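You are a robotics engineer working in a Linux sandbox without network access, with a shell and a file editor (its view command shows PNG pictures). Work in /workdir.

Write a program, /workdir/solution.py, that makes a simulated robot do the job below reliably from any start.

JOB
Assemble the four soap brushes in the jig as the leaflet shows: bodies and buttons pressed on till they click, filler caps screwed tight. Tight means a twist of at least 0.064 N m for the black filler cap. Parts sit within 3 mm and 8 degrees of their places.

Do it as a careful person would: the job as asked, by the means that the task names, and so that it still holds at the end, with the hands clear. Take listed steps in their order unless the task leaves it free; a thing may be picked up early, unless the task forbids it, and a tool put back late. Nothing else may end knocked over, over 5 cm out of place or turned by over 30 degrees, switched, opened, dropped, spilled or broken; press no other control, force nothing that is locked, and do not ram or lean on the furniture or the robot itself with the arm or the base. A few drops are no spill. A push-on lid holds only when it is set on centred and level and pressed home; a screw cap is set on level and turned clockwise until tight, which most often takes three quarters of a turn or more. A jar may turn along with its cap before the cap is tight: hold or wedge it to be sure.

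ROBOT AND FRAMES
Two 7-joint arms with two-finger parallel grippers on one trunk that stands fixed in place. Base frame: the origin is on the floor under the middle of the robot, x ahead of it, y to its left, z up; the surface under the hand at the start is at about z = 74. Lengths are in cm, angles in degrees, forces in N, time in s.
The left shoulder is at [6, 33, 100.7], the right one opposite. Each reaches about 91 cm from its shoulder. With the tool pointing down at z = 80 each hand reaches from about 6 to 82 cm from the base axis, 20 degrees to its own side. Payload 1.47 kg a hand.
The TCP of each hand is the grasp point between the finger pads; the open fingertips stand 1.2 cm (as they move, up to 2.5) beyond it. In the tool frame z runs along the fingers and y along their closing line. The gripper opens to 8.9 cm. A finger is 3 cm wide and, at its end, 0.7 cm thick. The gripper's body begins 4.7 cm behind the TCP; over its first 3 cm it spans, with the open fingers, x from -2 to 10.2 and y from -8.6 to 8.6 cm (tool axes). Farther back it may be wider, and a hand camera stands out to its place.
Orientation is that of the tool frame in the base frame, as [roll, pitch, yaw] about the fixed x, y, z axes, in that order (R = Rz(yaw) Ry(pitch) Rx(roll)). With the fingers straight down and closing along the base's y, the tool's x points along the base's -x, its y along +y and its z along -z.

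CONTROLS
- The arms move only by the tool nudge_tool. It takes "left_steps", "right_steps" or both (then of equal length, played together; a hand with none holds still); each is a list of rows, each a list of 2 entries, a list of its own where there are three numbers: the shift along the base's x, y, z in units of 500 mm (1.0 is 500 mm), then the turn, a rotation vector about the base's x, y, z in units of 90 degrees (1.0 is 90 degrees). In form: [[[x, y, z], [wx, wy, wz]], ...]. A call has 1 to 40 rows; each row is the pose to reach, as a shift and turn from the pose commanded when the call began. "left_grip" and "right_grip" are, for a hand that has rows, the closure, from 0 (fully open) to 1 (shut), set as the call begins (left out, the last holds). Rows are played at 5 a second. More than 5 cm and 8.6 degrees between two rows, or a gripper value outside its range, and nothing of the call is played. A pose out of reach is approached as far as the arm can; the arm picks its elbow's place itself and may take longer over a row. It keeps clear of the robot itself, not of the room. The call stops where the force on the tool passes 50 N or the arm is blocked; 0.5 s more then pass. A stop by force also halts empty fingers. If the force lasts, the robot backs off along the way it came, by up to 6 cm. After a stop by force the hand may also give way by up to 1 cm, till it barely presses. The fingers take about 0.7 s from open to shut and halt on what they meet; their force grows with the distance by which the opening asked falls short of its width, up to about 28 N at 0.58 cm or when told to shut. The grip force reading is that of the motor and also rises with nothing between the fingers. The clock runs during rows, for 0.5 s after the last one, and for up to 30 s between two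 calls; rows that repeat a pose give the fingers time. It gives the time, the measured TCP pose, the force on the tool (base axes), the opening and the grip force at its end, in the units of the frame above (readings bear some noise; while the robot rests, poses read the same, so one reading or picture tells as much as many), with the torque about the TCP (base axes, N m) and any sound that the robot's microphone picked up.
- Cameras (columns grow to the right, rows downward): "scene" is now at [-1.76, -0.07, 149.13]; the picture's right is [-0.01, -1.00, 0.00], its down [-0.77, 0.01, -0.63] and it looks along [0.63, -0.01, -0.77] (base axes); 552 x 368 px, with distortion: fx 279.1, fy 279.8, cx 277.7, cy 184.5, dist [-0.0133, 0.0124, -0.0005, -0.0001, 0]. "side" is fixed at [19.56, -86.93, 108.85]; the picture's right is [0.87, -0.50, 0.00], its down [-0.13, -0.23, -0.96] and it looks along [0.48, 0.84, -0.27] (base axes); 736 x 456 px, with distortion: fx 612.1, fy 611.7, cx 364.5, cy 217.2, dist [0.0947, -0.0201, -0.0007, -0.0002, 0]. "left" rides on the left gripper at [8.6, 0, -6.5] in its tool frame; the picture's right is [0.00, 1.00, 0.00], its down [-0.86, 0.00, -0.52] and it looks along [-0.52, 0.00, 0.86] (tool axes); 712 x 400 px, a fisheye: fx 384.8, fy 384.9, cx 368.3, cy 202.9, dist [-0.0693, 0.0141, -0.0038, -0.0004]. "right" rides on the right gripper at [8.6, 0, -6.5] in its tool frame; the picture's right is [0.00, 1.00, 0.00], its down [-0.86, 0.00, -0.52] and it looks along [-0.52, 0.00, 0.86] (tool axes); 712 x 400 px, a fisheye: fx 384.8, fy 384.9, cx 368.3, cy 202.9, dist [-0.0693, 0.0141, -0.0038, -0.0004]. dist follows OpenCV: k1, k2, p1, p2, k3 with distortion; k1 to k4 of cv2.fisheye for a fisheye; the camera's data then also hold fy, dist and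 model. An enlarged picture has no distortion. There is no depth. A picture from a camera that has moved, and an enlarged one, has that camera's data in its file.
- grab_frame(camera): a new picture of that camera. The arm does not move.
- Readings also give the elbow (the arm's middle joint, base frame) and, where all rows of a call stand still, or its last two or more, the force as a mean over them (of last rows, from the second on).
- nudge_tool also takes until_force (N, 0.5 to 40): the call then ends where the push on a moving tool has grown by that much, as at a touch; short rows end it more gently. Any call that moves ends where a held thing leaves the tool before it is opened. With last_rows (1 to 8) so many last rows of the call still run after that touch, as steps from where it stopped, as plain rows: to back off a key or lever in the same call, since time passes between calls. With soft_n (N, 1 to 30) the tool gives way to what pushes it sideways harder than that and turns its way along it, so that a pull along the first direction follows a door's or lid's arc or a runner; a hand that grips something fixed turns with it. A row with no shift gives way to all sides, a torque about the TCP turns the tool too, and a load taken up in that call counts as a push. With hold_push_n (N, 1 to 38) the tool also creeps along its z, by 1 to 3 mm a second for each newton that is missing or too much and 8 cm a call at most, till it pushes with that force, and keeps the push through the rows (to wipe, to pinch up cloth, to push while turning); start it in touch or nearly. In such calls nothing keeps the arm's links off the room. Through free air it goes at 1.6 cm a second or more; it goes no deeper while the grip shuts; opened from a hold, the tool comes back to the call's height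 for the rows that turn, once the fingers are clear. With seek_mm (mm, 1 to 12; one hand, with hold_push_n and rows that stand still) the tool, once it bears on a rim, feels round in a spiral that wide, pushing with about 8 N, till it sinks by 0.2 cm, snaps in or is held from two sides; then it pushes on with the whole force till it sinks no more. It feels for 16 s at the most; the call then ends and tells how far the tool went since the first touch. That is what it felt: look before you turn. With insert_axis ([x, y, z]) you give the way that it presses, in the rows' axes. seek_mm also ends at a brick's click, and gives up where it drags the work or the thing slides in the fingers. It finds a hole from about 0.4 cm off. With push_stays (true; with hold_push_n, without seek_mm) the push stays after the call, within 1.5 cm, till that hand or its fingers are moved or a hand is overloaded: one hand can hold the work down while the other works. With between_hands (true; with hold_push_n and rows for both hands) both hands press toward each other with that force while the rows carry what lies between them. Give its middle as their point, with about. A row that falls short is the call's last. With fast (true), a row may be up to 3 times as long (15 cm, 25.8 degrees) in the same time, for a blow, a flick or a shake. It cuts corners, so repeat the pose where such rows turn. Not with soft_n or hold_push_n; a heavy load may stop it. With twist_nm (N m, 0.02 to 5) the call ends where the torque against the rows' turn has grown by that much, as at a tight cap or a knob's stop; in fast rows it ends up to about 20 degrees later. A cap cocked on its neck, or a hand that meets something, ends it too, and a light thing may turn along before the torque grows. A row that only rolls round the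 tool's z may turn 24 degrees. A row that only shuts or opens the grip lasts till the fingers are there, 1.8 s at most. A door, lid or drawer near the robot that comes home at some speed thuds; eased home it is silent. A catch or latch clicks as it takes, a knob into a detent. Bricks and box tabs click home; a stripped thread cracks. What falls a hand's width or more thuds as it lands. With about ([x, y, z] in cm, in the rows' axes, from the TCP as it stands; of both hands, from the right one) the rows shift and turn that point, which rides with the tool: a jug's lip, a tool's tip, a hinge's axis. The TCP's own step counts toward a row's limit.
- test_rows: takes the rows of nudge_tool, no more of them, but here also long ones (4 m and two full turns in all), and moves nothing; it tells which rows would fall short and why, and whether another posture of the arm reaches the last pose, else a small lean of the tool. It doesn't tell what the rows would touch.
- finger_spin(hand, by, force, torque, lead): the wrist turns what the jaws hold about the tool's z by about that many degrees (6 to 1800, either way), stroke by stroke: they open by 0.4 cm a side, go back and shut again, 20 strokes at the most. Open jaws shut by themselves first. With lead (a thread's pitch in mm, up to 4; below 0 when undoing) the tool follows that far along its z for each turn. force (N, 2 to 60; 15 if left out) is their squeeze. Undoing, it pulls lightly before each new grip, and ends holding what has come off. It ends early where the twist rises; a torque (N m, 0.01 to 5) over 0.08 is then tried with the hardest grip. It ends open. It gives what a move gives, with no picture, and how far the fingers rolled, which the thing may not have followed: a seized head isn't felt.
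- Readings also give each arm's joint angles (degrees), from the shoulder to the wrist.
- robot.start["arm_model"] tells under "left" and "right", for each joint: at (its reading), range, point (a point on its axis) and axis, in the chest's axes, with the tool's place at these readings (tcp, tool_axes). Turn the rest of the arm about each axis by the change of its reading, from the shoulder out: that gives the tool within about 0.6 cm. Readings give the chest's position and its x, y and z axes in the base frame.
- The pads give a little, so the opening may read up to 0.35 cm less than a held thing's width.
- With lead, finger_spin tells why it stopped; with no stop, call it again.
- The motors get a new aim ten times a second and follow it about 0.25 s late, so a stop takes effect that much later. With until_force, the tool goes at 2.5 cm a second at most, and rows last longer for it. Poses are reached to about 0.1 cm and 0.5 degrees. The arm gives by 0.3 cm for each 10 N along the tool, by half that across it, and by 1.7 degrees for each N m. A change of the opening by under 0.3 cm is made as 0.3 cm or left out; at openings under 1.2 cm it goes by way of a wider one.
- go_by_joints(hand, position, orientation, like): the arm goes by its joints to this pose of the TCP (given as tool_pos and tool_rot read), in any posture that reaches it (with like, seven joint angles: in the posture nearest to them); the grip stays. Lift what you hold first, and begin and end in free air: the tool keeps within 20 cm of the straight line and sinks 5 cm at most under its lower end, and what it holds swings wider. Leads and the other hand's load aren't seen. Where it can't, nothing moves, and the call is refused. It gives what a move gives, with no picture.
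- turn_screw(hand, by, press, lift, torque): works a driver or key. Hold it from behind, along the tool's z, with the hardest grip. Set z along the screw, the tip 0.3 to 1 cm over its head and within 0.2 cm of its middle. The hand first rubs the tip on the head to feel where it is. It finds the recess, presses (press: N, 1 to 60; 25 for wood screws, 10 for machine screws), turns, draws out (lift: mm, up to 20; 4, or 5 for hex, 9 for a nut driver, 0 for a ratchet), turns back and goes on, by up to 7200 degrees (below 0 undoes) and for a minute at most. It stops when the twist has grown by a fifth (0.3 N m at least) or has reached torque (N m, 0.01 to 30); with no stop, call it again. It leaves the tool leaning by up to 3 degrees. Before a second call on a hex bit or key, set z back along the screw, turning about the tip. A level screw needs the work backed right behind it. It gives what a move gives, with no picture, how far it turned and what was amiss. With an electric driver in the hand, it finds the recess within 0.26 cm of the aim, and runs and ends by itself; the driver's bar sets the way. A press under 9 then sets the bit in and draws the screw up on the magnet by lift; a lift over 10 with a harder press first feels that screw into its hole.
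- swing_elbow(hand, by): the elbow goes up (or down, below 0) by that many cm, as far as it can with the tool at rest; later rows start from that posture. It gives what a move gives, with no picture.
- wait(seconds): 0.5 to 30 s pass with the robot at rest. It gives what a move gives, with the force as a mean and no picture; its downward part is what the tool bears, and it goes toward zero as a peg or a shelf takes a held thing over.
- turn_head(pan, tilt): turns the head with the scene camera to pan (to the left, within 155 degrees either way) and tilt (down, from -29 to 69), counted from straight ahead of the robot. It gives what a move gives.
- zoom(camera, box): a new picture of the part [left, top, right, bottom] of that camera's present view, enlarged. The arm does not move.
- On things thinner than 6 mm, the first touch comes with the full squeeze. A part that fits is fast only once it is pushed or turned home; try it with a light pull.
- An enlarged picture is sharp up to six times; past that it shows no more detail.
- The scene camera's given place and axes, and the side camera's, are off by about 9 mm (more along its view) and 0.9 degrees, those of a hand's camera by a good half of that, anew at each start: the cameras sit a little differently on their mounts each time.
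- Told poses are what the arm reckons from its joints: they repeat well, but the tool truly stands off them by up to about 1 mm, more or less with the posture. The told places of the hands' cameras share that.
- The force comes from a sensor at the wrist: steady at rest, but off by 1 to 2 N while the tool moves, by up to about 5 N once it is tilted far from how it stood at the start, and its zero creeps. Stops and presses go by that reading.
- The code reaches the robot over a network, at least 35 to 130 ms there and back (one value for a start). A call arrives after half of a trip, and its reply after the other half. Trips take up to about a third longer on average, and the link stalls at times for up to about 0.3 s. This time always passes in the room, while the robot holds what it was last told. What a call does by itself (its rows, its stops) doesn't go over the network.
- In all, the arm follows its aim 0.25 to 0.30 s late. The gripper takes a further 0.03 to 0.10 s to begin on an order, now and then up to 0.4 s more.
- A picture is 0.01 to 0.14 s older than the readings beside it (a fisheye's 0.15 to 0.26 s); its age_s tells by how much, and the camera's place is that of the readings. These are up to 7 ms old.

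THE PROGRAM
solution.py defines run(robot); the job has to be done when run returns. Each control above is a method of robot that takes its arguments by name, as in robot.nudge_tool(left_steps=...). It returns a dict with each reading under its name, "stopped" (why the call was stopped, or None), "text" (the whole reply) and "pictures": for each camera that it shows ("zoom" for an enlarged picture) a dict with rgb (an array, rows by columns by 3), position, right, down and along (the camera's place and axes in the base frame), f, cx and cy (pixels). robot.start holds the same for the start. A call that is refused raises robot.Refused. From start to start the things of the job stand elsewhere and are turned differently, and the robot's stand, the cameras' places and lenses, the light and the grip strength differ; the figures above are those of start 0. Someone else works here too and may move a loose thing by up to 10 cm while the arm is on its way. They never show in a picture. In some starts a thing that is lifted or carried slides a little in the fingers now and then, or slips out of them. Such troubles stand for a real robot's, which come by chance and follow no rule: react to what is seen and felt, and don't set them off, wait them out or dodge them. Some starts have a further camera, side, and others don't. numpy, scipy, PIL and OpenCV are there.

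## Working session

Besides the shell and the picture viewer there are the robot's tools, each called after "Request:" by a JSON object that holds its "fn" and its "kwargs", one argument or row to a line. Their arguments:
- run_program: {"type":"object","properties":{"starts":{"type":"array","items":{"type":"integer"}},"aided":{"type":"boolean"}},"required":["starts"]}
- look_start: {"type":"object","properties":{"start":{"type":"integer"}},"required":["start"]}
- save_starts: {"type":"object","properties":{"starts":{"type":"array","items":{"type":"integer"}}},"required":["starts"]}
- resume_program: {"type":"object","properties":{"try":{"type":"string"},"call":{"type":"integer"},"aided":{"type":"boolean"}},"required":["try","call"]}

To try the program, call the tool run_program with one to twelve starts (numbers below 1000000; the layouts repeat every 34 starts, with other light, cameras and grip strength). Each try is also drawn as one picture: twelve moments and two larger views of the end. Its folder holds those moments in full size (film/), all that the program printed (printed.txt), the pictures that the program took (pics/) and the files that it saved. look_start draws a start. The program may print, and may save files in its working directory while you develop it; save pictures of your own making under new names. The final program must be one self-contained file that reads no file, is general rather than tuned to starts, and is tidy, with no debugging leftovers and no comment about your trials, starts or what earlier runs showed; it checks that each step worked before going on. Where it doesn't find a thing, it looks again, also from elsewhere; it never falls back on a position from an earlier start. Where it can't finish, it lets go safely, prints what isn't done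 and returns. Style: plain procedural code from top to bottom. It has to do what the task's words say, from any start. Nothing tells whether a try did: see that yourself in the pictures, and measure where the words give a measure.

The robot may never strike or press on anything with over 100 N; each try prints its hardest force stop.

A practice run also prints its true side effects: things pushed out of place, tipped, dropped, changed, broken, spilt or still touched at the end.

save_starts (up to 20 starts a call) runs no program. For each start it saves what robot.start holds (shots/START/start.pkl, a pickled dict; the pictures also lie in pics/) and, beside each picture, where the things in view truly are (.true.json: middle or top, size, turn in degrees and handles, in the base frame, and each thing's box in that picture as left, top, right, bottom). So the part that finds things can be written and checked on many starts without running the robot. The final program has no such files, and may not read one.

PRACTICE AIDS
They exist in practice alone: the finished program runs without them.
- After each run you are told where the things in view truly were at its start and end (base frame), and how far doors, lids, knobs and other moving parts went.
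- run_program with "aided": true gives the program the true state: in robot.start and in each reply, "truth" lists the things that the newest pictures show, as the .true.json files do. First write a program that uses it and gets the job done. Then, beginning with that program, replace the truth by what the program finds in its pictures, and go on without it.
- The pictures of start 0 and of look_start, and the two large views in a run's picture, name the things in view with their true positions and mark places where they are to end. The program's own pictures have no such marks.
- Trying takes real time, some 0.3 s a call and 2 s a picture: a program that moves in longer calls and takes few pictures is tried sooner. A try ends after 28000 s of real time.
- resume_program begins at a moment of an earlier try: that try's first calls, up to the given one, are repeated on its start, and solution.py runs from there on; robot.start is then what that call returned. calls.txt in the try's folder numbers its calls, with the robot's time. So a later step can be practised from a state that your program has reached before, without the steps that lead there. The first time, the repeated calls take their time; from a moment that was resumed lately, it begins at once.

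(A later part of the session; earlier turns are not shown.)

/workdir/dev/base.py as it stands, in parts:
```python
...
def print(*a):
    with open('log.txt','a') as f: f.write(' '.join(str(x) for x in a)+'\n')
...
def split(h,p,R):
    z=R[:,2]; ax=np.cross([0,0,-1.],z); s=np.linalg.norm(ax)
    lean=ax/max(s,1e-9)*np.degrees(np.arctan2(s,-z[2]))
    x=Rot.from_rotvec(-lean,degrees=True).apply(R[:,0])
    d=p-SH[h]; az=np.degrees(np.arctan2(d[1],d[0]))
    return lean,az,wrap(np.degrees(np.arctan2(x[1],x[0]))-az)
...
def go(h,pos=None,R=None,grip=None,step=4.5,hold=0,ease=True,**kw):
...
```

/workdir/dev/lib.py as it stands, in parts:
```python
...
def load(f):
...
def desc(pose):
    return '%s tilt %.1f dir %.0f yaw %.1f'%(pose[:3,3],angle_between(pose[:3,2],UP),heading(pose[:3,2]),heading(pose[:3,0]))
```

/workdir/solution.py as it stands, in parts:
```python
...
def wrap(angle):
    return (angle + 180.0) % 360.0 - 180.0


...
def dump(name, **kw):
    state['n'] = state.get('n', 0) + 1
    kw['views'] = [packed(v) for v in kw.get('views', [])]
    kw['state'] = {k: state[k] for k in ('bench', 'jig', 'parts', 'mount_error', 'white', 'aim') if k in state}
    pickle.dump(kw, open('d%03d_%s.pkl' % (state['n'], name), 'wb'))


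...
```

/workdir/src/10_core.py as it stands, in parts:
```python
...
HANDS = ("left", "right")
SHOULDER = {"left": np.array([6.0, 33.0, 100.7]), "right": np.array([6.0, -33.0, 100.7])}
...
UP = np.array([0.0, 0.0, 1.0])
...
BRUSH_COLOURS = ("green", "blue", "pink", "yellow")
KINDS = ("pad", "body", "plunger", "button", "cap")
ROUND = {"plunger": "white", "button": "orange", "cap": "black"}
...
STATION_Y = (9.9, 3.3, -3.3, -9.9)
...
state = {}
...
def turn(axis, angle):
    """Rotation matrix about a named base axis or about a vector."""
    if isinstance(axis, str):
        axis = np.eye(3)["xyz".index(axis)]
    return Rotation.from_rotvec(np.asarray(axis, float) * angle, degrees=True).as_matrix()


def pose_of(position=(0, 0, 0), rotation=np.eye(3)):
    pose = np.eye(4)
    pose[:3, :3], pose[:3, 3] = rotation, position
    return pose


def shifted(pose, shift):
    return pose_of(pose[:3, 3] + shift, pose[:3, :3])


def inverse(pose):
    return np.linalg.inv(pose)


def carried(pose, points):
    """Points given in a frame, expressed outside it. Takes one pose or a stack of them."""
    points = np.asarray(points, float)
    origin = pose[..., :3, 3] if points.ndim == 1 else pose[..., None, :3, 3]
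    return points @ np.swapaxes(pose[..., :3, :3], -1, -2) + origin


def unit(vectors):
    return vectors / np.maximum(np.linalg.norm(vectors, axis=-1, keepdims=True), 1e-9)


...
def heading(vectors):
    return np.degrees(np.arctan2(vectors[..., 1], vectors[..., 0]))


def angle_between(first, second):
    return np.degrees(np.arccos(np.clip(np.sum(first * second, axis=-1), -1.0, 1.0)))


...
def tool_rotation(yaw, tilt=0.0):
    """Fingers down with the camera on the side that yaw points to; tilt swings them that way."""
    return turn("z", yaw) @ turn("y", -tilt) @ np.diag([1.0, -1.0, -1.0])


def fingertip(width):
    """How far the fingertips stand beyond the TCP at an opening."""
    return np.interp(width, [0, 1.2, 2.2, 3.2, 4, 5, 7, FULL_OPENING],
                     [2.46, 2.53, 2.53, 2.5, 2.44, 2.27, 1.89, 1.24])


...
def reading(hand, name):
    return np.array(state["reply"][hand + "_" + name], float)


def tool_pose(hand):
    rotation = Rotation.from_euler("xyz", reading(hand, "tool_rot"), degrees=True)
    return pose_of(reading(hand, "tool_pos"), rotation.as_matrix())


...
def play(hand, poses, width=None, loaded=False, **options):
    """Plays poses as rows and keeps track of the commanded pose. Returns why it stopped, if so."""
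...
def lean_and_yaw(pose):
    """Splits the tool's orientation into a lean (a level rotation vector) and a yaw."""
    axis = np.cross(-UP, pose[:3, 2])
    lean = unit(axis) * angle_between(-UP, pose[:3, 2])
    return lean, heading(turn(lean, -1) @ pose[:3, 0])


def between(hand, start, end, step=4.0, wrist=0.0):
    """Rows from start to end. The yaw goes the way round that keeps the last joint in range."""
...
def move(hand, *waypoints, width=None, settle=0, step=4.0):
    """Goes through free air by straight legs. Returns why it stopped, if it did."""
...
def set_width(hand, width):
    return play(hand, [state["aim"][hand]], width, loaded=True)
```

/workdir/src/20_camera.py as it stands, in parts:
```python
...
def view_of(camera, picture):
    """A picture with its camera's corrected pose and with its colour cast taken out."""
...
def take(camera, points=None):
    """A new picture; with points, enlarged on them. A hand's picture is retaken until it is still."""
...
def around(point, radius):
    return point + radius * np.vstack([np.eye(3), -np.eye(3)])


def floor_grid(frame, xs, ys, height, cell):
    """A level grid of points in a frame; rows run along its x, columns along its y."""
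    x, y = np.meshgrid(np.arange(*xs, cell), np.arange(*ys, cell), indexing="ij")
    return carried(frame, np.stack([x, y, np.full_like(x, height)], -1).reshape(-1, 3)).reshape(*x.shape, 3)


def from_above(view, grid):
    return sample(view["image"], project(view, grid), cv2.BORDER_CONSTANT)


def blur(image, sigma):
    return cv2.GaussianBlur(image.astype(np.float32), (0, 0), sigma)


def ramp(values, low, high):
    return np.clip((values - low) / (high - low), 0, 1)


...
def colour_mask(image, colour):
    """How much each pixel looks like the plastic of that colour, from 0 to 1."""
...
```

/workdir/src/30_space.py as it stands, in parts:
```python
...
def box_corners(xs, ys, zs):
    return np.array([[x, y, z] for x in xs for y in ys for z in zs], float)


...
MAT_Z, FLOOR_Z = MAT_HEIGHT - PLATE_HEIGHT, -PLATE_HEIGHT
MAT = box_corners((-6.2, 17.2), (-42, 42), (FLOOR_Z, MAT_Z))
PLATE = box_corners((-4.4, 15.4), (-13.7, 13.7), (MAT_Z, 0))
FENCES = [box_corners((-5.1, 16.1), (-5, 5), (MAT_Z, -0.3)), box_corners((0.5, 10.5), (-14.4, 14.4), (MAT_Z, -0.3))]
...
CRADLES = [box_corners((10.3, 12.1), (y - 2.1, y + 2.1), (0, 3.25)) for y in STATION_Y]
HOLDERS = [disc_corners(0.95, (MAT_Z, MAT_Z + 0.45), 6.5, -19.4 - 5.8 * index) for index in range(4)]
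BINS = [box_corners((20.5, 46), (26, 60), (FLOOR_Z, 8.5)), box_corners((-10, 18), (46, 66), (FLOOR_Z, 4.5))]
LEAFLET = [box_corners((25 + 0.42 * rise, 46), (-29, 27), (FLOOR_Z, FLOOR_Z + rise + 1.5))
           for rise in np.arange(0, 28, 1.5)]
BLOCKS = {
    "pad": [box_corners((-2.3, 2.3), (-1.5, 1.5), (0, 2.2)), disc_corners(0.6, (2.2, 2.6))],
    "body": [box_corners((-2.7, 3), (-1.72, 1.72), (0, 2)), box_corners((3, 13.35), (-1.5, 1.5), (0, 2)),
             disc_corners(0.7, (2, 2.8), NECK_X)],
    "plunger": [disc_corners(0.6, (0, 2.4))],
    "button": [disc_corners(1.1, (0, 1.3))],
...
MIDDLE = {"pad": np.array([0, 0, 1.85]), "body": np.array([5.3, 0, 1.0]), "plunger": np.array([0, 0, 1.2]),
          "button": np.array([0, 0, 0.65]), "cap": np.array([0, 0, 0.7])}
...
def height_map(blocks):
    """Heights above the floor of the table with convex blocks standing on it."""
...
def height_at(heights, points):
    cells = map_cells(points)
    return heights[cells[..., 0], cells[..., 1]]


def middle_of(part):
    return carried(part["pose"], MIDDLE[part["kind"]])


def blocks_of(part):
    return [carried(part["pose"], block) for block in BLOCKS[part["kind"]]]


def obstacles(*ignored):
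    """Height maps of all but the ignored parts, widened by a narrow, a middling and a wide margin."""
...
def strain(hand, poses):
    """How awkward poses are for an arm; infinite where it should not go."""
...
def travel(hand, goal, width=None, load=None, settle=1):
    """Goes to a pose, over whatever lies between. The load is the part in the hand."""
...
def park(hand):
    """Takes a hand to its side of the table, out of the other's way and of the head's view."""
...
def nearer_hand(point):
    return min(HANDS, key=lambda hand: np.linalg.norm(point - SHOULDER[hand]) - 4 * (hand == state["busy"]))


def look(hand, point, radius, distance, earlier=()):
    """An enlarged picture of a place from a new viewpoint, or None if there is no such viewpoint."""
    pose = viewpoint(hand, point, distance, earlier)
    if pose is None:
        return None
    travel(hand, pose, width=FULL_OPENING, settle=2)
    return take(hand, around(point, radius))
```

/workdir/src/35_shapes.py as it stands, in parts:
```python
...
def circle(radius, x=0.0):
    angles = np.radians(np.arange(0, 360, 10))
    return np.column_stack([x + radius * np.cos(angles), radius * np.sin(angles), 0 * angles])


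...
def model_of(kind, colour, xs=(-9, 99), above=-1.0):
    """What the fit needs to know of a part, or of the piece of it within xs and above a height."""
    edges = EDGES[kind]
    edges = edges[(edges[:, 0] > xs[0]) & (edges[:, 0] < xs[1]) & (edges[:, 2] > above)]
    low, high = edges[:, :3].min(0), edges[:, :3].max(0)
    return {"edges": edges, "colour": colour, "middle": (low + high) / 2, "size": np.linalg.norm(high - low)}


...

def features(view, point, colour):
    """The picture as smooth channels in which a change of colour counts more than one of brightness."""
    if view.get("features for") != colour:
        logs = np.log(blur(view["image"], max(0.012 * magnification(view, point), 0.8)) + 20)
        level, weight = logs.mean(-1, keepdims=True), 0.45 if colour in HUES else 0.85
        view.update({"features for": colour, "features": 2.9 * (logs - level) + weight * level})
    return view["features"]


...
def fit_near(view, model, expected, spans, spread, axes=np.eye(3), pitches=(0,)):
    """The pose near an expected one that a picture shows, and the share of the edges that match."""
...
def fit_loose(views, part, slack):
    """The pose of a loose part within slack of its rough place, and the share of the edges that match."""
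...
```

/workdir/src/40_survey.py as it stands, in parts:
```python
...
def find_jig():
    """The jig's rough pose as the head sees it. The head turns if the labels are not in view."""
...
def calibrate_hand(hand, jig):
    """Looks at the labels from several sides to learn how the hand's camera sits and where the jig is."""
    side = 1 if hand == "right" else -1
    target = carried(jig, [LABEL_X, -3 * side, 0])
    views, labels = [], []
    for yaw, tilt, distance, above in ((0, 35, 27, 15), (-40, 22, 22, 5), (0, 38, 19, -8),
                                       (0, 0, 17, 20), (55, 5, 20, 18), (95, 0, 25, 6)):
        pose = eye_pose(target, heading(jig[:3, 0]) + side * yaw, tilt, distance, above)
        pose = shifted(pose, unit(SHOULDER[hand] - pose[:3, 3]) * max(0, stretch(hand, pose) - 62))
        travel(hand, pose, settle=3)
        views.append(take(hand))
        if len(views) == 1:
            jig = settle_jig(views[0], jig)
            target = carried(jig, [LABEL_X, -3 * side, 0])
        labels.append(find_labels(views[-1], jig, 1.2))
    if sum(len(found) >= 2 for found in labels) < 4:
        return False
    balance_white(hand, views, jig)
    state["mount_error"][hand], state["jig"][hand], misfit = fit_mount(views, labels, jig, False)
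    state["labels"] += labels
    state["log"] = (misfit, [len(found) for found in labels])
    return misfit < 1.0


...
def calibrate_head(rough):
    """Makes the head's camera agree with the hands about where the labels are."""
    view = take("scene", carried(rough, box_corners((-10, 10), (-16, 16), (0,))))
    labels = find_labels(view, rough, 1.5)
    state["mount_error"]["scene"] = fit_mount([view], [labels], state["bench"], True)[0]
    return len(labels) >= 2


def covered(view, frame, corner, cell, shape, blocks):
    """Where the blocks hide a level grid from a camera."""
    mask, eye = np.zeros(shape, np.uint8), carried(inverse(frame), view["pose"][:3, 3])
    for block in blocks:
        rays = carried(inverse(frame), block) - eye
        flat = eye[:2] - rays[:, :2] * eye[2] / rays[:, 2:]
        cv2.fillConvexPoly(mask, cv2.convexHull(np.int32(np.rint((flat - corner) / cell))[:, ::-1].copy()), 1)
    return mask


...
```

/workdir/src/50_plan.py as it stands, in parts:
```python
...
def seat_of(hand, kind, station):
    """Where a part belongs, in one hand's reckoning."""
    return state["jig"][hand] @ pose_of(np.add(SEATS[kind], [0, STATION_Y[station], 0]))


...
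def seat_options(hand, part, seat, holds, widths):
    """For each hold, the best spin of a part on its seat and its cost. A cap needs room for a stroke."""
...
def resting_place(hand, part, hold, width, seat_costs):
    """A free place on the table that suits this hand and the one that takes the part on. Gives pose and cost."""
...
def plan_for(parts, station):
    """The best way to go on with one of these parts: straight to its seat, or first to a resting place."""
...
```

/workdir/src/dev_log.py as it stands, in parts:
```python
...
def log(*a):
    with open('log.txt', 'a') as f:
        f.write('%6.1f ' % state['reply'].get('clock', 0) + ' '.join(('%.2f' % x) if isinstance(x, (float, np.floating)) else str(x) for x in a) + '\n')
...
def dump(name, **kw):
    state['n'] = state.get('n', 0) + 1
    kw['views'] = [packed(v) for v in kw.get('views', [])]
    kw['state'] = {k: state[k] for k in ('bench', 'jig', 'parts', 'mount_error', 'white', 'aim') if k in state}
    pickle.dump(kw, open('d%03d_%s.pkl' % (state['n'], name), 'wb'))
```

View /workdir/start0/pics/000_scene.png

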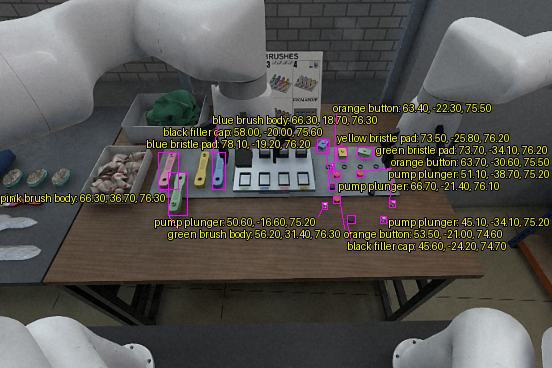

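```bash
cd /workdir; python - <<'E'
import re
s=open('src/40_survey.py').read()
head=s[:s.index('def covered(')]
head=head.replace('''    state["log"] = (misfit, [len(found) for found in labels])
''','''    log("cal", hand, misfit, [len(found) for found in labels], state["jig"][hand][:3, 3], heading(state["jig"][hand][:3, 0]))
''')
head+='''def read_labels():
    """The colour of each station's label, or None unless there is one of each colour."""
    votes = np.array([[sum(found.get(station, (None, None))[1] == colour for found in state["labels"])
                       for colour in BRUSH_COLOURS] for station in range(4)])
    colours = [BRUSH_COLOURS[index] for index in votes.argmax(1)]
    return colours if len(set(colours)) == 4 else None


def prepare(robot):
    """Parks the hands, finds the jig and calibrates the cameras. Returns whether all that worked."""
    cameras = HANDS + ("scene",)
    state.clear()
    state.update(robot=robot, reply=robot.start, clicked=False, busy=None, parts=[], lost=[], labels=[], jig={},
                 mount_error={camera: np.eye(4) for camera in cameras},
                 white={camera: np.ones(3, np.float32) for camera in cameras})
    state["aim"] = {hand: tool_pose(hand) for hand in HANDS}
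    state["trust"] = {hand: 2 for hand in HANDS}
    state["lens"] = {camera: view_of(camera, robot.start["pictures"][camera]) for camera in cameras}
    state["mount"] = {hand: inverse(tool_pose(hand)) @ state["lens"][hand]["told"] for hand in HANDS}
    for hand in HANDS:
        park(hand)
    rough = find_jig()
    if rough is None:
        return False
    state["bench"] = rough
    for hand in HANDS:
        if not any(calibrate_hand(hand, state["bench"]) for _ in range(2)):
            return False
        state["bench"] = state["jig"][hand]
    park(state["busy"])
    state["ground"] = height_map([carried(state["bench"], block) for block in (MAT, PLATE)])
    state["lowest ground"] = cv2.erode(state["ground"], np.ones((9, 9)))
    state["colours"] = read_labels()
    return calibrate_head(rough) and state["colours"] is not None
'''
open('src/40_bench.py','w').write(head)
E
rm src/40_survey.py
cat > src/45_stock.py <<'E'


# ---------------------------------------------------------------- finding the loose parts

SEEN_HEIGHT = {"pad": 2.0, "body": 1.5, "plunger": 2.0, "button": 0.8, "cap": 0.75}
LOOKS = {"pad": (2.8, 18), "body": (8.8, 26), "plunger": (1.5, 17), "button": (1.5, 17), "cap": (1.5, 17)}


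def new_part(kind, colour, place, yaw=0.0, score=1.0):
    """A part that is thought to stand upright with its middle over a place."""
    pose = pose_of([*place[:2], height_at(state["ground"], place)], state["bench"][:3, :3] @ turn("z", yaw))
    return {"kind": kind, "colour": colour, "pose": pose @ pose_of([-MIDDLE[kind][0], 0, 0]), "score": score,
            "measured": False, "placed": False, "failed": [], "relays": 0}


def alike(part, others):
    return [other for other in others if (other["kind"], other["colour"]) == (part["kind"], part["colour"])]


def near_any(part, others):
    return any(np.linalg.norm(middle_of(part) - middle_of(other)) < 1.7 for other in alike(part, others))


def covered(view, frame, corner, cell, shape, blocks):
    """Where the blocks hide a level grid from a camera."""
    mask, eye = np.zeros(shape, np.uint8), carried(inverse(frame), view["pose"][:3, 3])
    for block in blocks:
        rays = carried(inverse(frame), block) - eye
        flat = eye[:2] - rays[:, :2] * eye[2] / rays[:, 2:]
        cv2.fillConvexPoly(mask, cv2.convexHull(np.int32(np.rint((flat - corner) / cell))[:, ::-1].copy()), 1)
    return mask


def peaks(score, least, apart):
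    """Cells where a score tops its surroundings, the best first."""
    score, found = score.copy(), []
    while score.max() > least and len(found) < 8:
        row, column = np.unravel_index(score.argmax(), score.shape)
        found.append((float(score.max()), row, column))
        cv2.circle(score, (int(column), int(row)), apart, 0, -1)
    return found


def spot_parts(view, xs, ys):
    """Loose parts that a picture shows in an area of the bench, with rough poses."""
    cell, bench = 0.1, state["bench"]
    frame = bench @ pose_of([0, 0, -0.5])
    grid = floor_grid(frame, xs, ys, 0, cell)
    image = from_above(view, grid)

    def hidden(blocks, margin):
        mask = covered(view, frame, np.array([xs[0], ys[0]]), cell, grid.shape[:2], blocks)
        return cv2.dilate(mask, np.ones((margin, margin), np.uint8)) > 0

    def sighting(kind, colour, score, row, column, yaw=0.0):
        eye, place = view["pose"][:3, 3], grid[int(row), int(column)]
        for _ in range(2):
            place = eye + (place - eye) * (height_at(state["ground"], place) + SEEN_HEIGHT[kind] - eye[2]) / (place - eye)[2]
        return new_part(kind, colour, place, yaw, score)

    done = [block for part in state["parts"] if part["placed"] for block in blocks_of(part)]
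    tags = [carried(bench, box_corners((-4.3, -3.1), (y - 1.5, y + 1.5), (0,))) for y in STATION_Y]
    free = ~hidden(done + tags + [carried(bench, block) for block in BINS + LEAFLET[:1]], 9) & (image.sum(-1) > 0)
    found, coloured = [], np.zeros(free.shape, np.uint8)
    for colour in BRUSH_COLOURS:
        mask = cv2.morphologyEx(np.uint8(colour_mask(image, colour) * free > 0.5), cv2.MORPH_OPEN, np.ones((5, 5)))
        for contour in cv2.findContours(mask, cv2.RETR_EXTERNAL, cv2.CHAIN_APPROX_SIMPLE)[0]:
            (column, row), sides, angle = cv2.minAreaRect(contour)
            area, length = cv2.contourArea(contour) * cell ** 2, max(sides) * cell
            if area > 2.5:
                kind = "body" if length > 9 else "pad"
                yaw = 90 - angle if sides[0] > sides[1] else -angle
                found.append(sighting(kind, colour, min(area / 10, 1), row, column, yaw))
                cv2.drawContours(coloured, [contour], 0, 1, -1)
    orange = colour_mask(image, "orange") * free
    found += [sighting("button", "orange", *peak) for peak in peaks(cv2.blur(orange, (17, 17)), 0.4, 19)]

    jig = hidden([carried(bench, block) for block in [PLATE] + FENCES + CRADLES], 7)
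    mat = hidden([carried(bench, MAT)], 1) & free & ~jig
    plain = np.where(jig[..., None] | ~free[..., None], np.median(image[mat], axis=0) if mat.any() else 0, image)
    backdrop = cv2.medianBlur(np.uint8(np.clip(plain, 0, 255)), 71).astype(np.float32)
    free &= ~jig & ~hidden([block for part in found for block in blocks_of(part)], 7) & (coloured == 0)
    dark = ramp(image[..., 0] / (backdrop[..., 0] + 1), 0.8, 0.62) * free
    dark *= ramp(image[..., 0] / (image[..., 2] + 6), 1.45, 1.2)
    dark *= 1 - 0.4 * hidden([carried(bench, block) for block in HOLDERS], 1)
    found += [sighting("cap", "black", *peak) for peak in peaks(cv2.blur(dark, (19, 19)), 0.5, 19)]
    bright = ramp(image.min(-1) / (cv2.dilate(backdrop.min(-1), np.ones((41, 41))) + 1), 1.05, 1.45) * free
    lines = np.maximum(*(cv2.morphologyEx(blur(bright, 2), cv2.MORPH_OPEN, np.ones(shape)) for shape in ((1, 45), (45, 1))))
    found += [sighting("plunger", "white", *peak) for peak in peaks(cv2.blur(bright - lines, (9, 9)), 0.17, 22)]
    return found


def settled(part, pose):
    """A measured pose, made exactly level and set on the ground if it nearly is."""
    kind, lean = part["kind"], angle_between(pose[:3, 2], UP)
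    excess = lean - 90 * round(lean / 90)
    if abs(excess) > {"body": 1.5, "pad": 4}.get(kind, 7):
        return pose
    middle, rotation = carried(pose, MIDDLE[kind]), turn(unit(np.cross(UP, pose[:3, 2])), -excess) @ pose[:3, :3]
    pose = pose_of(middle - rotation @ MIDDLE[kind], rotation)
    gap = carried(pose, np.vstack(BLOCKS[kind]))[:, 2].min() - height_at(state["ground"], middle)
    return shifted(pose, -gap * UP) if abs(gap) < 0.3 else pose


def locate(part, slack=1.7):
    """Measures a part within slack of its rough place, from two or three sides. Returns whether it is there."""
    (radius, distance), place = LOOKS[part["kind"]], middle_of(part)
    part["measured"], hand, views = False, nearer_hand(place), []
    for _ in range(3):
        view = look(hand, place, radius + slack, distance + slack - 1.7, views)
        views += [view] if view else []
        if view and len(views) > 1:
            pose, share = fit_loose(views, part, slack)
            log("locate", part["kind"], part["colour"], hand, place, slack, "->", desc(pose), "share", share, versus(part, pose))
            if share <= 0.6 or DUMP_ALL: dump(part["kind"], views=views, part=part, slack=slack)  # DEV
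            if share > 0.6:
                part.update(pose=settled(part, pose), measured=True)
                return slack < 2 or locate(part)
    return False


def examine(sightings):
    """Takes new sightings into the list of parts, looks closely at what is unsure and strikes off what isn't there."""
    for sighting in sorted(sightings, key=lambda part: -part["score"]):
        if not near_any(sighting, state["parts"]):
            state["parts"].append(sighting)
    unsure = [part for part in state["parts"] if not part["measured"]]
    for part in sorted(unsure, key=lambda part: (part["score"] < 0.35, middle_of(part)[1] < 0, -part["score"])):
        known = [other for other in alike(part, state["parts"]) if other["measured"]]
        if len(known) >= (4 if part["kind"] in ROUND else 1) or not locate(part):
            state["parts"] = [other for other in state["parts"] if other is not part]


def survey():
    """Brings the list of loose parts up to date with the head's pictures."""
    if state["busy"]:
        park(state["busy"])
    sightings = []
    for xs, ys in (((-32, 26), (-56, 4)), ((-32, 26), (-4, 46))):
        view = take("scene", carried(state["bench"], box_corners(xs, ys, (FLOOR_Z, 1))))
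        sightings += spot_parts(view, xs, ys)
        dump("survey", views=[view], xs=xs, ys=ys)  # DEV
    log("survey", [(kind, sum(part["kind"] == kind for part in sightings)) for kind in KINDS])
    for part in state["parts"]:
        if not part["placed"] and not near_any(part, sightings):
            part.update(measured=False, score=2.0)
    examine(sightings)


def loose(kind, colour):
    return [part for part in state["parts"]
            if (part["kind"], part["colour"]) == (kind, colour) and part["measured"] and not part["placed"]]


def search(kind, colour):
    """Looks for a missing part with the head, then closely where parts were lost, then all over the bench."""
    survey()
    for lost in alike({"kind": kind, "colour": colour}, state["lost"])[::-1]:
        guess = new_part(kind, colour, middle_of(lost))
        if not loose(kind, colour) and locate(guess, 6):
            state["parts"].append(guess)
    for y in (-28, -46, -10, 8, 26, 40):
        for x in (10, -8, -26):
            place = carried(state["bench"], [x, y, MAT_Z])
            view = None if loose(kind, colour) else look(nearer_hand(place), place, 15, 32)
            if view:
                examine(spot_parts(view, (x - 11, x + 11), (y - 11, y + 11)))
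E
cat > src/60_hands.py <<'E'


# ---------------------------------------------------------------- handling a part

HOVER = 3.2
ENTRY = {"pad": 1.05, "body": 1.1, "plunger": 1.6, "button": 0.9, "cap": 0.8}
CAUGHT = {"pad": 0.3, "body": 0.33, "plunger": 1.45, "button": 0.5, "cap": 0.68}
PECKS = [(0, 0), (0.16, 0), (-0.16, 0), (0, 0.14), (0, -0.14), (0.32, 0), (-0.32, 0)]
SEATED = {"pad": {}, "body": {"xs": (-9, 4)}, "plunger": {"above": 1.7}, "button": {}, "cap": {}}


def level_axes(pose):
    """Level axes whose x points to the side of the tool's camera."""
    return turn("z", lean_and_yaw(pose)[1])


def lifted(pose, height):
    """A pose raised without the fingers moving along their closing line."""
    return shifted(pose, height * unit(UP - pose[:3, 1] * pose[2, 1]))


def picture_of(hand, *things):
    """An enlarged picture of the given pairs of a model and its pose."""
    points = np.vstack([carried(pose, model["edges"][::5, :3]) for model, pose in things])
    return take(hand, np.vstack([around(point, 1.0) for point in points]))


def holding(hand, width):
    return abs(reading(hand, "width") - width) < 0.4


def lose(hand, part):
    """Notes that a part has left the fingers, somewhere under them."""
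    log("LOST", part["kind"], tool_pose(hand)[:3, 3], state["reply"]["stopped"], reading(hand, "width"))
    part.update(new_part(part["kind"], part["colour"], middle_of({**part, "pose": tool_pose(hand) @ part["grasp"]})))
    state["lost"].append(dict(part))
    move(hand, lifted(state["aim"][hand], HOVER))
    survey()


def pick(plan):
    """Takes a part, after checking from just above that it is still there. Returns whether it is held."""
    hand, part = plan["hand"], plan["part"]
    part["failed"].append((hand, plan["pick"]))
    if travel(hand, lifted(plan["pick"], HOVER), width=plan["opening"] + 1, settle=2):
        log("no way to pick", state["reply"]["stopped"])
        return False
    model = model_of(part["kind"], part["colour"])
    view = picture_of(hand, (model, part["pose"]))
    pose, share = fit_near(view, model, part["pose"], (0.5, 0.5, 0), (0.15, 0.3, 0.02, 0.3, 0.3, 2),
                           level_axes(plan["pick"]))
    log("hover", part["kind"], hand, desc(pose), "moved", pose[:3, 3] - part["pose"][:3, 3], "share", share, versus(part, pose))
    if share < 0.5 or DUMP_ALL: dump("hover", views=[view], part=part, pose=pose)  # DEV
    if share < 0.5:
        part["failed"].pop()
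        state["lost"].append(dict(part))
        part["measured"] = False
        survey()
        return False
    goal = pose @ inverse(part["pose"]) @ plan["pick"]
    move(hand, lifted(goal, HOVER - 0.5), width=plan["opening"], settle=1)
    way = between(hand, state["aim"][hand], goal, step=0.5)
    blocked = play(hand, way + [goal], until_force=6)
    log("down", blocked, tool_pose(hand)[:3, 3] - goal[:3, 3], reading(hand, "contact_force"))
    if not blocked:
        grasp = inverse(tool_pose(hand)) @ goal @ inverse(plan["hold"])
        part["grasp"] = shifted(grasp, [0, -carried(grasp, plan["point"])[1], 0])
        set_width(hand, 0)
        log("shut", reading(hand, "width"), reading(hand, "finger_force"), reading(hand, "contact_force"))
    if blocked or not holding(hand, plan["width"]):
        set_width(hand, plan["opening"])
        move(hand, lifted(goal, HOVER))
        part["measured"] = False
        survey()
        return False
    move(hand, lifted(goal, 1.5), step=1)
    if not holding(hand, plan["width"]):
        lose(hand, part)
        return False
    return True


def carry(plan, goal):
    """Takes the held part to a pose of the tool. Returns whether it got there."""
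    hand, part = plan["hand"], plan["part"]
    for _ in range(2):
        stopped = travel(hand, goal, load=part, settle=2)
        if stopped: log("carry stopped", stopped)  # DEV
        if not stopped or not holding(hand, plan["width"]):
            break
    return not stopped and holding(hand, plan["width"])


def push(hand, force, lowest, zero):
    """Goes down, giving way sideways, till it pushes with a force, hears a click or is at the lowest height."""
    steady = 0
    for _ in range(40):
        felt, room = reading(hand, "contact_force") - zero, tool_pose(hand)[2, 3] - lowest
        side = felt[:2] * ramp(np.linalg.norm(felt[:2]), 0.5, 1.0)
        steady = steady + 1 if felt[2] > force - 1 else 0
        log("     push", tool_pose(hand)[:3, 3], felt, "room", room, state["clicked"])
        if state["clicked"] or room < 0.03 or steady > (0 if np.linalg.norm(side) < 1.2 else 3):
            break
        down = min(np.clip((force - felt[2]) / 28, 0, 0.25), room)
        if play(hand, [shifted(state["aim"][hand], [*(0.012 * side), -down])], loaded=True):
            break


def let_go(hand, opening):
    """Takes the load off, opens the fingers and lifts them clear."""
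    rest = pose_of(tool_pose(hand)[:3, 3], state["aim"][hand][:3, :3])
    play(hand, [rest], loaded=True)
    set_width(hand, opening)
    move(hand, lifted(rest, HOVER), step=1.5, settle=2)


def set_down(plan):
    """Puts the held part on a free place of the table and measures how it has come to lie."""
    hand, part = plan["hand"], plan["part"]
    goal, cost = resting_place(hand, part, inverse(part["grasp"]), plan["width"], plan["seat costs"])
    log("set down", desc(goal @ part["grasp"]), cost)
    if not np.isfinite(cost):
        goal = plan["pick"]
    arrived = carry(plan, shifted(goal, 0.6 * UP))
    if not holding(hand, plan["width"]):
        return lose(hand, part)
    if arrived:
        push(hand, 2.5, goal[2, 3] - 0.1, reading(hand, "contact_force"))
    part.update(pose=tool_pose(hand) @ part["grasp"], relays=part["relays"] + 1, failed=[])
    let_go(hand, plan["width"] + 2.5)
    if not locate(part, 3):
        state["lost"].append(dict(part))
        survey()


def support_of(kind, station):
    """The kind and the model of what a part is set on."""
    colour = state["colours"][station]
    if kind == "body":
        return "pad", model_of("pad", colour)
    if kind == "button":
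        return "plunger", model_of("plunger", "white", **SEATED["plunger"])
    return "body", model_of("body", colour, xs=(-9, 4) if kind == "plunger" else (7.5, 99), above=1.5)


def sight_seat(plan, station):
    """Looks at the held part and its seat together. Corrects the grasp and returns the seat, or None."""
    hand, part, kind = plan["hand"], plan["part"], plan["part"]["kind"]
    seat, hold = seat_of(hand, kind, station), inverse(part["grasp"])
    spin = seat_options(hand, part, seat, plan["hold"][None], np.array([plan["width"]]))[0][0]
    goal = seat @ spin @ hold
    axes = level_axes(goal)
    side = np.sign((SHOULDER[hand] - goal[:3, 3]) @ axes[:, 1])
    if not carry(plan, shifted(goal, axes @ ([-2, 5.5 * side, 4.2] if kind == "body" else [-4, 0, 3.0]))):
        return None
    tool, held = tool_pose(hand), model_of(kind, part["colour"])
    things = [(held, tool @ part["grasp"])]
    if kind != "pad":
        below, support = support_of(kind, station)
        things.append((support, seat_of(hand, below, station)))
    view = picture_of(hand, *things)

    pose, share = fit_near(view, *things[0], (0.3, 0, 0.7), (0.07, 0.03, 0.2, 0.5, 5, 0.7), axes, (-16, -8, 0, 8, 16))
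    log("in hand", desc(pose), "moved", (pose[:3, 3] - things[0][1][:3, 3]) @ axes, "share", share, versus(part, pose))
    fits = [pose]  # DEV
    if share > 0.35:
        part["grasp"] = inverse(tool) @ pose
    if kind != "pad":
        pose, share = fit_near(view, *things[1], (0.6, 0.6, 0), (0.3, 0.3, 0.01, 0.1, 0.1, 1), axes)
        log("support", desc(pose), "moved", pose[:3, 3] - things[1][1][:3, 3], "share", share, versus({"kind": below}, pose))
        fits.append(pose)  # DEV
        if share > 0.4:
            seat = pose_of(carried(pose @ inverse(things[1][1]), seat[:3, 3]), seat[:3, :3])
    dump("seat", views=[view], part=part, things=things, fits=fits, axes=axes)  # DEV
    return seat @ spin


def set_on(plan, station):
    """Lowers the held part till its seat has caught it, trying places close by. Returns the seat, or None."""
    hand, part, kind = plan["hand"], plan["part"], plan["part"]["kind"]
    for _ in range(2):
        seat = sight_seat(plan, station)
        if seat is None:
            return None
        goal = seat @ inverse(part["grasp"])
        for peck in PECKS:
            shift = level_axes(goal) @ [*peck, 0]
            above = shifted(goal, shift + (ENTRY[kind] + 0.3) * UP)
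            move(hand, shifted(above, UP * max(0, tool_pose(hand)[2, 3] - above[2, 3])), above, step=2, settle=1)
            if not holding(hand, plan["width"]):
                return None
            plan["zero"] = reading(hand, "contact_force")
            log("  above", truth_of(part), truth_of({"kind": support_of(kind, station)[0], "pose": seat}))
            push(hand, 4.5, goal[2, 3] - 0.3 + 0.9 * (kind == "plunger"), plan["zero"])
            height = tool_pose(hand)[2, 3] - goal[2, 3]
            log("peck", peck, "height", height, "gave way", (tool_pose(hand)[:3, 3] - above[:3, 3])[:2])
            if height < CAUGHT[kind]:
                return shifted(seat, [*(tool_pose(hand) @ part["grasp"] - seat)[:2, 3], 0])
            move(hand, above)
    return None


def sight_seated(hand, part, seat):
    """The pose in which the hand's camera shows a part on its seat, or None if it isn't on it."""
    kind = part["kind"]
    model = model_of(kind, part["colour"], **SEATED[kind])
    expected = shifted(seat, UP * part["proud"])
    view = picture_of(hand, (model, expected))
    pose, share = fit_near(view, model, expected, (0.3, 0.3, 0.7), (0.1, 0.2, 0.5, 3, 3, 3), level_axes(tool_pose(hand)))
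    off = carried(inverse(seat), pose[:3, 3])
    log("seated?", desc(pose), "off", off, "share", share, versus(part, pose))
    dump("seated", views=[view], part=part, things=[(model, expected)], fits=[pose])  # DEV
    return pose if share > 0.45 and np.linalg.norm(off[:2]) < 0.45 and angle_between(pose[:3, 2], UP) < 9 else None


def press_home(part, station, seat):
    """Presses a part with the shut fingertips. Returns how far it then stands above its place."""
    kind, best = part["kind"], (np.inf,)
    top = np.array([1.0, 0, 2.0]) if kind == "body" else np.array([0, 0, np.vstack(BLOCKS[kind])[:, 2].max()])
    for hand in HANDS:
        point = carried(seat, top) + state["jig"][hand][:3, 3] - state["jig"][part["by"]][:3, 3]
        poses = np.array([[pose_of(point - rotation[:, 2] * fingertip(0), rotation)
                           for yaw in range(0, 360, 15) for rotation in [tool_rotation(yaw, tilt)]] for tilt in (0,)])
        maps = obstacles(part)
        costs = strain(hand, poses) + 2 * (hand != state["busy"])
        index = np.unravel_index(costs.argmin(), costs.shape)
        best = min(best, (costs[index], hand, poses[index]), key=lambda option: option[0])
    cost, hand, goal = best
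    if not np.isfinite(cost):
        return np.inf
    start = shifted(goal, UP * (part["proud"] + 0.4))
    travel(hand, shifted(start, UP), width=0.25)
    move(hand, start, settle=1)
    push(hand, 40, goal[2, 3] - 0.5, reading(hand, "contact_force"))
    height = tool_pose(hand)[2, 3] - goal[2, 3]
    log("pressed", hand, "height", height, state["clicked"], truth_of(part))
    move(hand, shifted(goal, UP * HOVER), step=1.5)
    return height


def twist_on(hand, centre, zero):
    """The torque with which a cap round this centre resists being turned clockwise, in N m."""
    force, torque = reading(hand, "contact_force") - zero[0], reading(hand, "ft_torque") - zero[1]
    return (torque + np.cross((tool_pose(hand)[:3, 3] - centre) / 100, force))[2]


def turned_about(pose, centre, angle):
    return pose_of(centre, turn("z", angle)) @ pose_of(-centre) @ pose


def screw_on(plan, seat):
    """Turns the held cap clockwise, stroke by stroke, till it is tight. Returns whether it is."""
    hand, part = plan["hand"], plan["part"]
    turned, tight = 0.0, False
    zero = plan["zero"], reading(hand, "ft_torque")
    while turned < 900:
        stroke = 0.0
        while stroke < STROKE - 1:
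            centre = carried(tool_pose(hand), part["grasp"][:3, 3])
            felt, twist = reading(hand, "contact_force") - zero[0], twist_on(hand, centre, zero)
            log("     turn", turned + stroke, centre - seat[:3, 3], felt, "twist %.3f" % twist, reading(hand, "ft_torque") * 100, reading(hand, "width"), state["reply"]["text"].count("heard"))
            if twist > TIGHT:
                return True
            angle = min(15 if twist < 0.03 else 4, STROKE - stroke)
            shift = [*(0.01 * felt[:2]), np.clip((felt[2] - 5) / 40, -0.2, 0.1) - 0.3 * angle / 360]
            goal = shifted(turned_about(state["aim"][hand], centre, -angle), shift)
            if play(hand, between(hand, state["aim"][hand], goal), loaded=True):
                return False
            stroke += angle
        turned += stroke
        rest = pose_of(tool_pose(hand)[:3, 3], state["aim"][hand][:3, :3])
        centre = carried(tool_pose(hand), part["grasp"][:3, 3])
        play(hand, [rest], loaded=True)
        set_width(hand, plan["width"] + FINGER_GAP)
        play(hand, [turned_about(rest, centre, angle) for angle in np.linspace(0, stroke, 13)[1:]])
        zero = reading(hand, "contact_force"), reading(hand, "ft_torque")
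        set_width(hand, 0)
        log("  regrip", truth_of(part))
    return False


TIGHT = 0.11
E
cat > src/70_run.py <<'E'


# ---------------------------------------------------------------- the job

def make_fast(plan, station, seat):
    """Presses or screws a part home once its seat has caught it, and lets go. Returns whether it is fast."""
    hand, part, kind = plan["hand"], plan["part"], plan["part"]["kind"]
    home = (seat @ inverse(part["grasp"]))[2, 3]
    fast = kind == "pad"
    if kind == "cap":
        fast = screw_on(plan, seat)
    elif kind != "pad" and plan["point"][0] == 0:
        push(hand, 20, home + (0.6 if kind == "plunger" else -0.2), plan["zero"])
        fast = state["clicked"]
    part.update(pose=seat, by=hand, placed=True, proud=max(0, tool_pose(hand)[2, 3] - home))
    let_go(hand, plan["width"] + FINGER_GAP)
    pose = sight_seated(hand, part, seat)
    if pose is None:
        part.update(placed=False, measured=False)
        if not locate(part, 3):
            state["lost"].append(dict(part))
            survey()
        return False
    part["proud"] = max(0, pose[2, 3] - seat[2, 3])
    if kind == "plunger" or not fast and kind != "cap":
        height = press_home(part, station, seat)
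        fast = height < 0.2 if kind == "plunger" else state["clicked"]
    return fast


def fit_part(kind, station):
    """Brings one part to its place in a station. Returns whether it is fast there."""
    colour = ROUND.get(kind, state["colours"][station])
    for _ in range(8):
        if not loose(kind, colour):
            search(kind, colour)
        plan = plan_for(loose(kind, colour), station) if loose(kind, colour) else None
        if plan is None:
            log("NO PLAN", kind, station, len(loose(kind, colour)))
            return False
        log("PLAN", kind, station, plan["hand"], "cost", plan["cost"], plan["direct"], middle_of(plan["part"]), "tool", angle_between(plan["pick"][:3, 2], -UP), "point", plan["point"], "in tool", carried(inverse(plan["hold"]), plan["point"]))
        state["clicked"] = False
        if not pick(plan):
            continue
        seat = set_on(plan, station) if plan["direct"] else None
        if not holding(plan["hand"], plan["width"]):
            lose(plan["hand"], plan["part"])
        elif seat is None:
            set_down(plan)
        else:
            fast = make_fast(plan, station, seat)
            if fast or plan["part"]["placed"]:
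                return fast
    return False


def run(robot):
    if not prepare(robot):
        print("Nothing is done: the jig and its labels were not found.")
        return
    stations = list(range(4))
    for kind in KINDS:
        survey()
        checkpoint(kind)  # DEV
        for station in list(stations):
            if not fit_part(kind, station):
                print(f"Not done: the {state['colours'][station]} brush, from its {kind} on.")
                stations.remove(station)
    if state["busy"]:
        park(state["busy"])
E
sed -i '/state\["dropped"\] |=/d' src/10_core.py
sed -i '/"mounts"/d' src/20_camera.py
python - <<'E'
import pickle
st=pickle.load(open('/workdir/shots/0/start.pkl','rb'))
print(st.keys())
import json
d=json.load(open('/workdir/shots/0/pics/000_scene.true.json'))
for t in d['things'][:4]: print(t)
E
grep -n "def truth" -A12 dev/base.py; head -30 runs/011_start0/calls.txt | cut -c1-200; ls runs/011_start0 | head -50
```

```text
dict_keys(['stopped', 'text', 'clock', 'left_tool_pos', 'left_tool_rot', 'left_contact_force', 'left_ft_torque', 'left_width', 'left_finger_force', 'left_joint angles', 'left_elbow', 'right_tool_pos', 'right_tool_rot', 'right_contact_force', 'right_ft_torque', 'right_width', 'right_finger_force', 'right_joint angles', 'right_elbow', 'chest position', 'chest axes', 'head pan, tilt', 'pictures', 'arm_model'])
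{'name': 'green bristle pad', 'centre': [73.7, -34.1, 76.2], 'size': [3.0, 4.6, 2.6], 'yaw': -24.0, 'tilt': 0, 'foot_top_z': [74.9, 77.5], 'box': [357, 147, 372, 158]}
{'name': 'pump plunger', 'centre': [50.6, -16.6, 75.2], 'size': [1.2, 1.2, 2.4], 'yaw': 159.0, 'tilt': 0, 'foot_top_z': [74.0, 76.4], 'box': [322, 202, 327, 209]}
{'name': 'blue bristle pad', 'centre': [78.1, -19.2, 76.2], 'size': [3.0, 4.6, 2.6], 'yaw': 55.0, 'tilt': 0, 'foot_top_z': [74.9, 77.5], 'box': [317, 139, 329, 152]}
{'name': 'pump plunger', 'centre': [45.1, -34.1, 75.2], 'size': [1.2, 1.2, 2.4], 'yaw': 147.0, 'tilt': 0, 'foot_top_z': [74.0, 76.4], 'box': [380, 216, 386, 223]}
94:def truth(h,*names):
95-    r=S['robot'].grab_frame(camera=h); T=[t for t in r['truth'] if any(n in t['name'] for n in names) and t['centre'][2]>77]
96-    print('     ',[(t['name'][-7:],t['centre'],t['yaw'],t['tilt'],t['foot_top_z']) for t in T]); return T
1 5.1 s nudge_tool
2 6.5 s nudge_tool
3 11.5 s nudge_tool
4 12.7 s nudge_tool
5 12.7 s grab_frame
6 12.7 s zoom
7 18.0 s nudge_tool
8 18.1 s grab_frame
9 19.1 s wait
10 19.2 s grab_frame
11 20.2 s wait
12 20.3 s grab_frame
13 21.3 s wait
14 21.4 s grab_frame
15 22.4 s wait
16 26.3 s nudge_tool
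17 26.4 s grab_frame
18 27.4 s wait
19 27.4 s grab_frame
20 28.5 s wait
21 28.5 s grab_frame
22 29.6 s wait
23 29.6 s grab_frame
24 30.7 s wait
25 33.2 s nudge_tool
26 33.3 s grab_frame
27 34.3 s wait
28 34.4 s grab_frame
29 35.4 s wait
30 35.5 s grab_frame
calls.txt
d001_survey.pkl
d002_button.pkl
d003_cap.pkl
d004_pad.pkl
d005_plunger.pkl
d006_plunger.pkl
d007_pad.pkl
d008_cap.pkl
d009_button.pkl
d010_pad.pkl
d011_cap.pkl
d012_button.pkl
d013_button.pkl
d014_cap.pkl
d015_pad.pkl
d016_plunger.pkl
d017_plunger.pkl
d018_body.pkl
d019_body.pkl
d020_body.pkl
d021_body.pkl
d022_pocket.pkl
d023_pocket.pkl
d024_pocket.pkl
film
film.png
log.txt
pics
printed.txt
side0.pkl
side1.pkl
side2.pkl
solution.py
```

```bash
cd /workdir; cat > src/dev_log.py <<'E'


import pickle, time, traceback, os
np.set_printoptions(precision=2, suppress=True, linewidth=200)
T0 = time.time()
def log(*a):
    with open('log.txt', 'a') as f:
        f.write('%6.1f #%d ' % (state['reply'].get('clock', 0), Spy.calls) + ' '.join(('%.2f' % x) if isinstance(x, (float, np.floating)) else str(x) for x in a) + '\n')
def packed(view):
    v = {k: x for k, x in view.items() if not k.startswith('features')}; w = state['white'][v['camera']]
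    v['image'] = cv2.imencode('.png', np.uint8(np.clip(np.rint(v['image'] / w), 0, 255)))[1]; v['white'] = w
    return v
def dump(name, **kw):
    state['n'] = state.get('n', 0) + 1
    kw['views'] = [packed(v) for v in kw.get('views', [])]
    kw['state'] = {k: state[k] for k in ('bench', 'jig', 'parts', 'mount_error', 'white', 'aim', 'colours') if k in state}
    kw['truth'] = Spy.truth
    pickle.dump(kw, open('d%03d_%s.pkl' % (state['n'], name), 'wb'))
    log('      dump d%03d_%s' % (state['n'], name))
def desc(pose):
    return '%s tilt %.1f dir %.0f yaw %.1f' % (pose[:3, 3], angle_between(pose[:3, 2], UP), heading(pose[:3, 2]), heading(pose[:3, 0]))
TRUE_MID = {'pad': [0, 0, 1.3], 'body': [5.35, 0, 1.4], 'plunger': [0, 0, 1.2], 'button': [0, 0, 0.65], 'cap': [0, 0, 0.7]}
def nearest_truth(kind, point):
    T = [t for t in Spy.truth or [] if t['name'].split()[-1] == kind]
    return min(T, key=lambda t: np.linalg.norm(np.array(t['centre']) - point), default=None)
def versus(part, pose):
    c = carried(pose, TRUE_MID[part['kind']]); t = nearest_truth(part['kind'], c)
    return '' if t is None else '| err %s true tilt %s yaw %s' % (c - t['centre'], t['tilt'], wrap(t['yaw'] + 90))
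def truth_of(part):
    c = carried(part['pose'] if part.get('placed', True) or 'grasp' not in part else tool_pose(state['busy']) @ part['grasp'], TRUE_MID[part['kind']]); t = nearest_truth(part['kind'], c)
    return '' if t is None else '| %s %s tilt %s yaw %s' % (part['kind'], t['centre'], t['tilt'], wrap(t['yaw'] + 90))
class Spy:
    calls = 0; truth = None; pics = 0
    def __init__(self, robot): self.robot = robot; self.start = robot.start; self.Refused = robot.Refused; Spy.truth = robot.start.get('truth')
    def __getattr__(self, name):
        def f(**kw):
            r = getattr(self.robot, name)(**kw); Spy.calls += 1; Spy.pics += name in ('zoom', 'grab_frame')
            Spy.truth = r.get('truth', Spy.truth)
            if r.get('stopped'): log('      STOP', name, r['stopped'][:150])
            if 'heard' in r['text']: log('      HEARD', r['text'][r['text'].index('heard'):][:80].replace('\n', ' '))
            return r
        return f
def checkpoint(name):
    s = {k: v for k, v in state.items() if k not in ('robot', 'ground', 'lowest ground')}
    s['lens'] = {c: dict(v, image=np.zeros(v['image'].shape[:2] + (0,))) for c, v in s['lens'].items()}
    s['reply'] = {k: v for k, v in s['reply'].items() if k != 'pictures'}
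    pickle.dump((s, Spy.calls), open('c_%s.pkl' % name, 'wb')); log('CHECKPOINT', name, 'call', Spy.calls, 'real %.0f' % (time.time() - T0), 'pics', Spy.pics)
_fit_part = fit_part
def fit_part(kind, station):
    checkpoint('%s%d' % (kind, station))
    r = _fit_part(kind, station); log('RESULT', kind, station, r)
    if STOP_AT == '%s%d' % (kind, station): raise SystemExit
    return r
_run = run
def run(robot):
    robot = Spy(robot)
    try:
        if RESUME:
            s, Spy.calls = pickle.load(open(RESUME, 'rb')); state.update(s); state['robot'] = robot
            state['ground'] = height_map([carried(state['bench'], block) for block in (MAT, PLATE)])
            state['lowest ground'] = cv2.erode(state['ground'], np.ones((9, 9)))
            name = RESUME.split('c_')[-1][:-4]
            if 'experiment' in globals(): return experiment()
            for kind in KINDS[KINDS.index(name[:-1]):]:
                if kind != name[:-1]: survey()
                for station in range(int(name[-1]) if kind == name[:-1] else 0, 4):
                    if not fit_part(kind, station): print('failed', kind, station); return
            park(state['busy'])
        else:
            _run(robot)
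    except SystemExit:
        pass
    except Exception:
        log(traceback.format_exc()); print(traceback.format_exc()[-600:])
    log('END real %.0f' % (time.time() - T0), 'pics', Spy.pics)
E
sed -i '/checkpoint(kind)/d' src/70_run.py
cat > dev/build.sh <<'E'
#!/bin/bash
# usage: [RESUME=run/c_x.pkl] [STOP=kindN] [ALL=1] [EXP=file] build.sh
cd /workdir
cat src/[0-9]*.py src/dev_log.py $EXP > solution.py
R=None; [ -n "$RESUME" ] && R="'/workdir/runs/$RESUME'"
echo "RESUME = $R; STOP_AT = '$STOP'; DUMP_ALL = ${ALL:-0}" >> solution.py
python -m py_compile solution.py && python -m pyflakes solution.py 2>/dev/null
[ -n "$RESUME" ] && python -c "import pickle;print('resume at call',pickle.load(open('/workdir/runs/$RESUME','rb'))[1])"
exit 0
E
chmod +x dev/build.sh; ALL=1 STOP=pad3 dev/build.sh; python -m pyflakes --version
```

```text
python3.13: No module named pyflakes
```

Request:
{"fn": "run_program", "kwargs": {
  "starts": [4],
  "aided": true
}}

```text
start 4: the program ran to its end; ended at 649 s after 497 calls; force stops 0; side effects: none; picture: runs/012_start4/film.png
truly, at the start (base frame, cm): green bristle pad middle [68.5, -16.6, 76.2], turned -90.0 degrees; pump plunger middle [62.5, -5.0, 76.1], turned -90.0 degrees; blue bristle pad middle [77.3, 8.9, 75.3], turned 149.0 degrees; pump plunger middle [59.5, -4.2, 76.1], turned 133.0 degrees; pink bristle pad middle [67.8, -24.4, 76.2], turned 152.0 degrees; pump plunger middle [47.6, -0.8, 75.2], turned -71.0 degrees; yellow bristle pad middle [68.5, -10.8, 76.2], turned -90.0 degrees; pump plunger middle [63.9, -30.9, 75.2], turned 180.0 degrees; green brush body middle [61.3, 45.7, 76.3], turned -90.0 degrees; orange button middle [58.2, -11.5, 75.5], turned 139.0 degrees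; black filler cap middle [53.0, -5.0, 75.6], turned -90.0 degrees; blue brush body middle [61.3, 33.7, 76.3], turned -90.0 degrees; orange button middle [48.9, -16.4, 75.1], turned 54.0 degrees; black filler cap middle [42.9, -11.9, 74.7], turned 179.0 degrees; pink brush body middle [61.3, 51.7, 76.3], turned -90.0 degrees; orange button middle [49.0, -7.8, 75.2], turned -76.0 degrees
truly, at the end (base frame, cm): green bristle pad middle [55.9, 24.4, 77.4], turned -90.0 degrees; pump plunger middle [62.5, -5.0, 76.1], turned -90.0 degrees; blue bristle pad middle [56.1, 17.7, 77.4], turned 90.0 degrees; pump plunger middle [59.5, -4.2, 76.1], turned 133.0 degrees; pink bristle pad middle [56.1, 11.2, 77.4], turned 90.0 degrees; pump plunger middle [47.6, -0.8, 75.2], turned -71.0 degrees; yellow bristle pad middle [55.9, 4.7, 77.4], turned -90.0 degrees; pump plunger middle [63.9, -30.9, 75.2], turned 180.0 degrees; green brush body middle [61.3, 45.7, 76.3], turned -90.0 degrees; orange button middle [58.2, -11.5, 75.5], turned 139.0 degrees; black filler cap middle [53.0, -5.0, 75.6], turned -90.0 degrees; blue brush body middle [61.3, 33.7, 76.3], turned -90.0 degrees; orange button middle [48.9, -16.4, 75.1], turned 54.0 degrees; black filler cap middle [42.9, -11.9, 74.7], turned 179.0 degrees; pink brush body middle [61.3, 51.7, 76.3], turned -90.0 degrees; orange button middle [49.0, -7.8, 75.2], turned -76.0 degrees
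```

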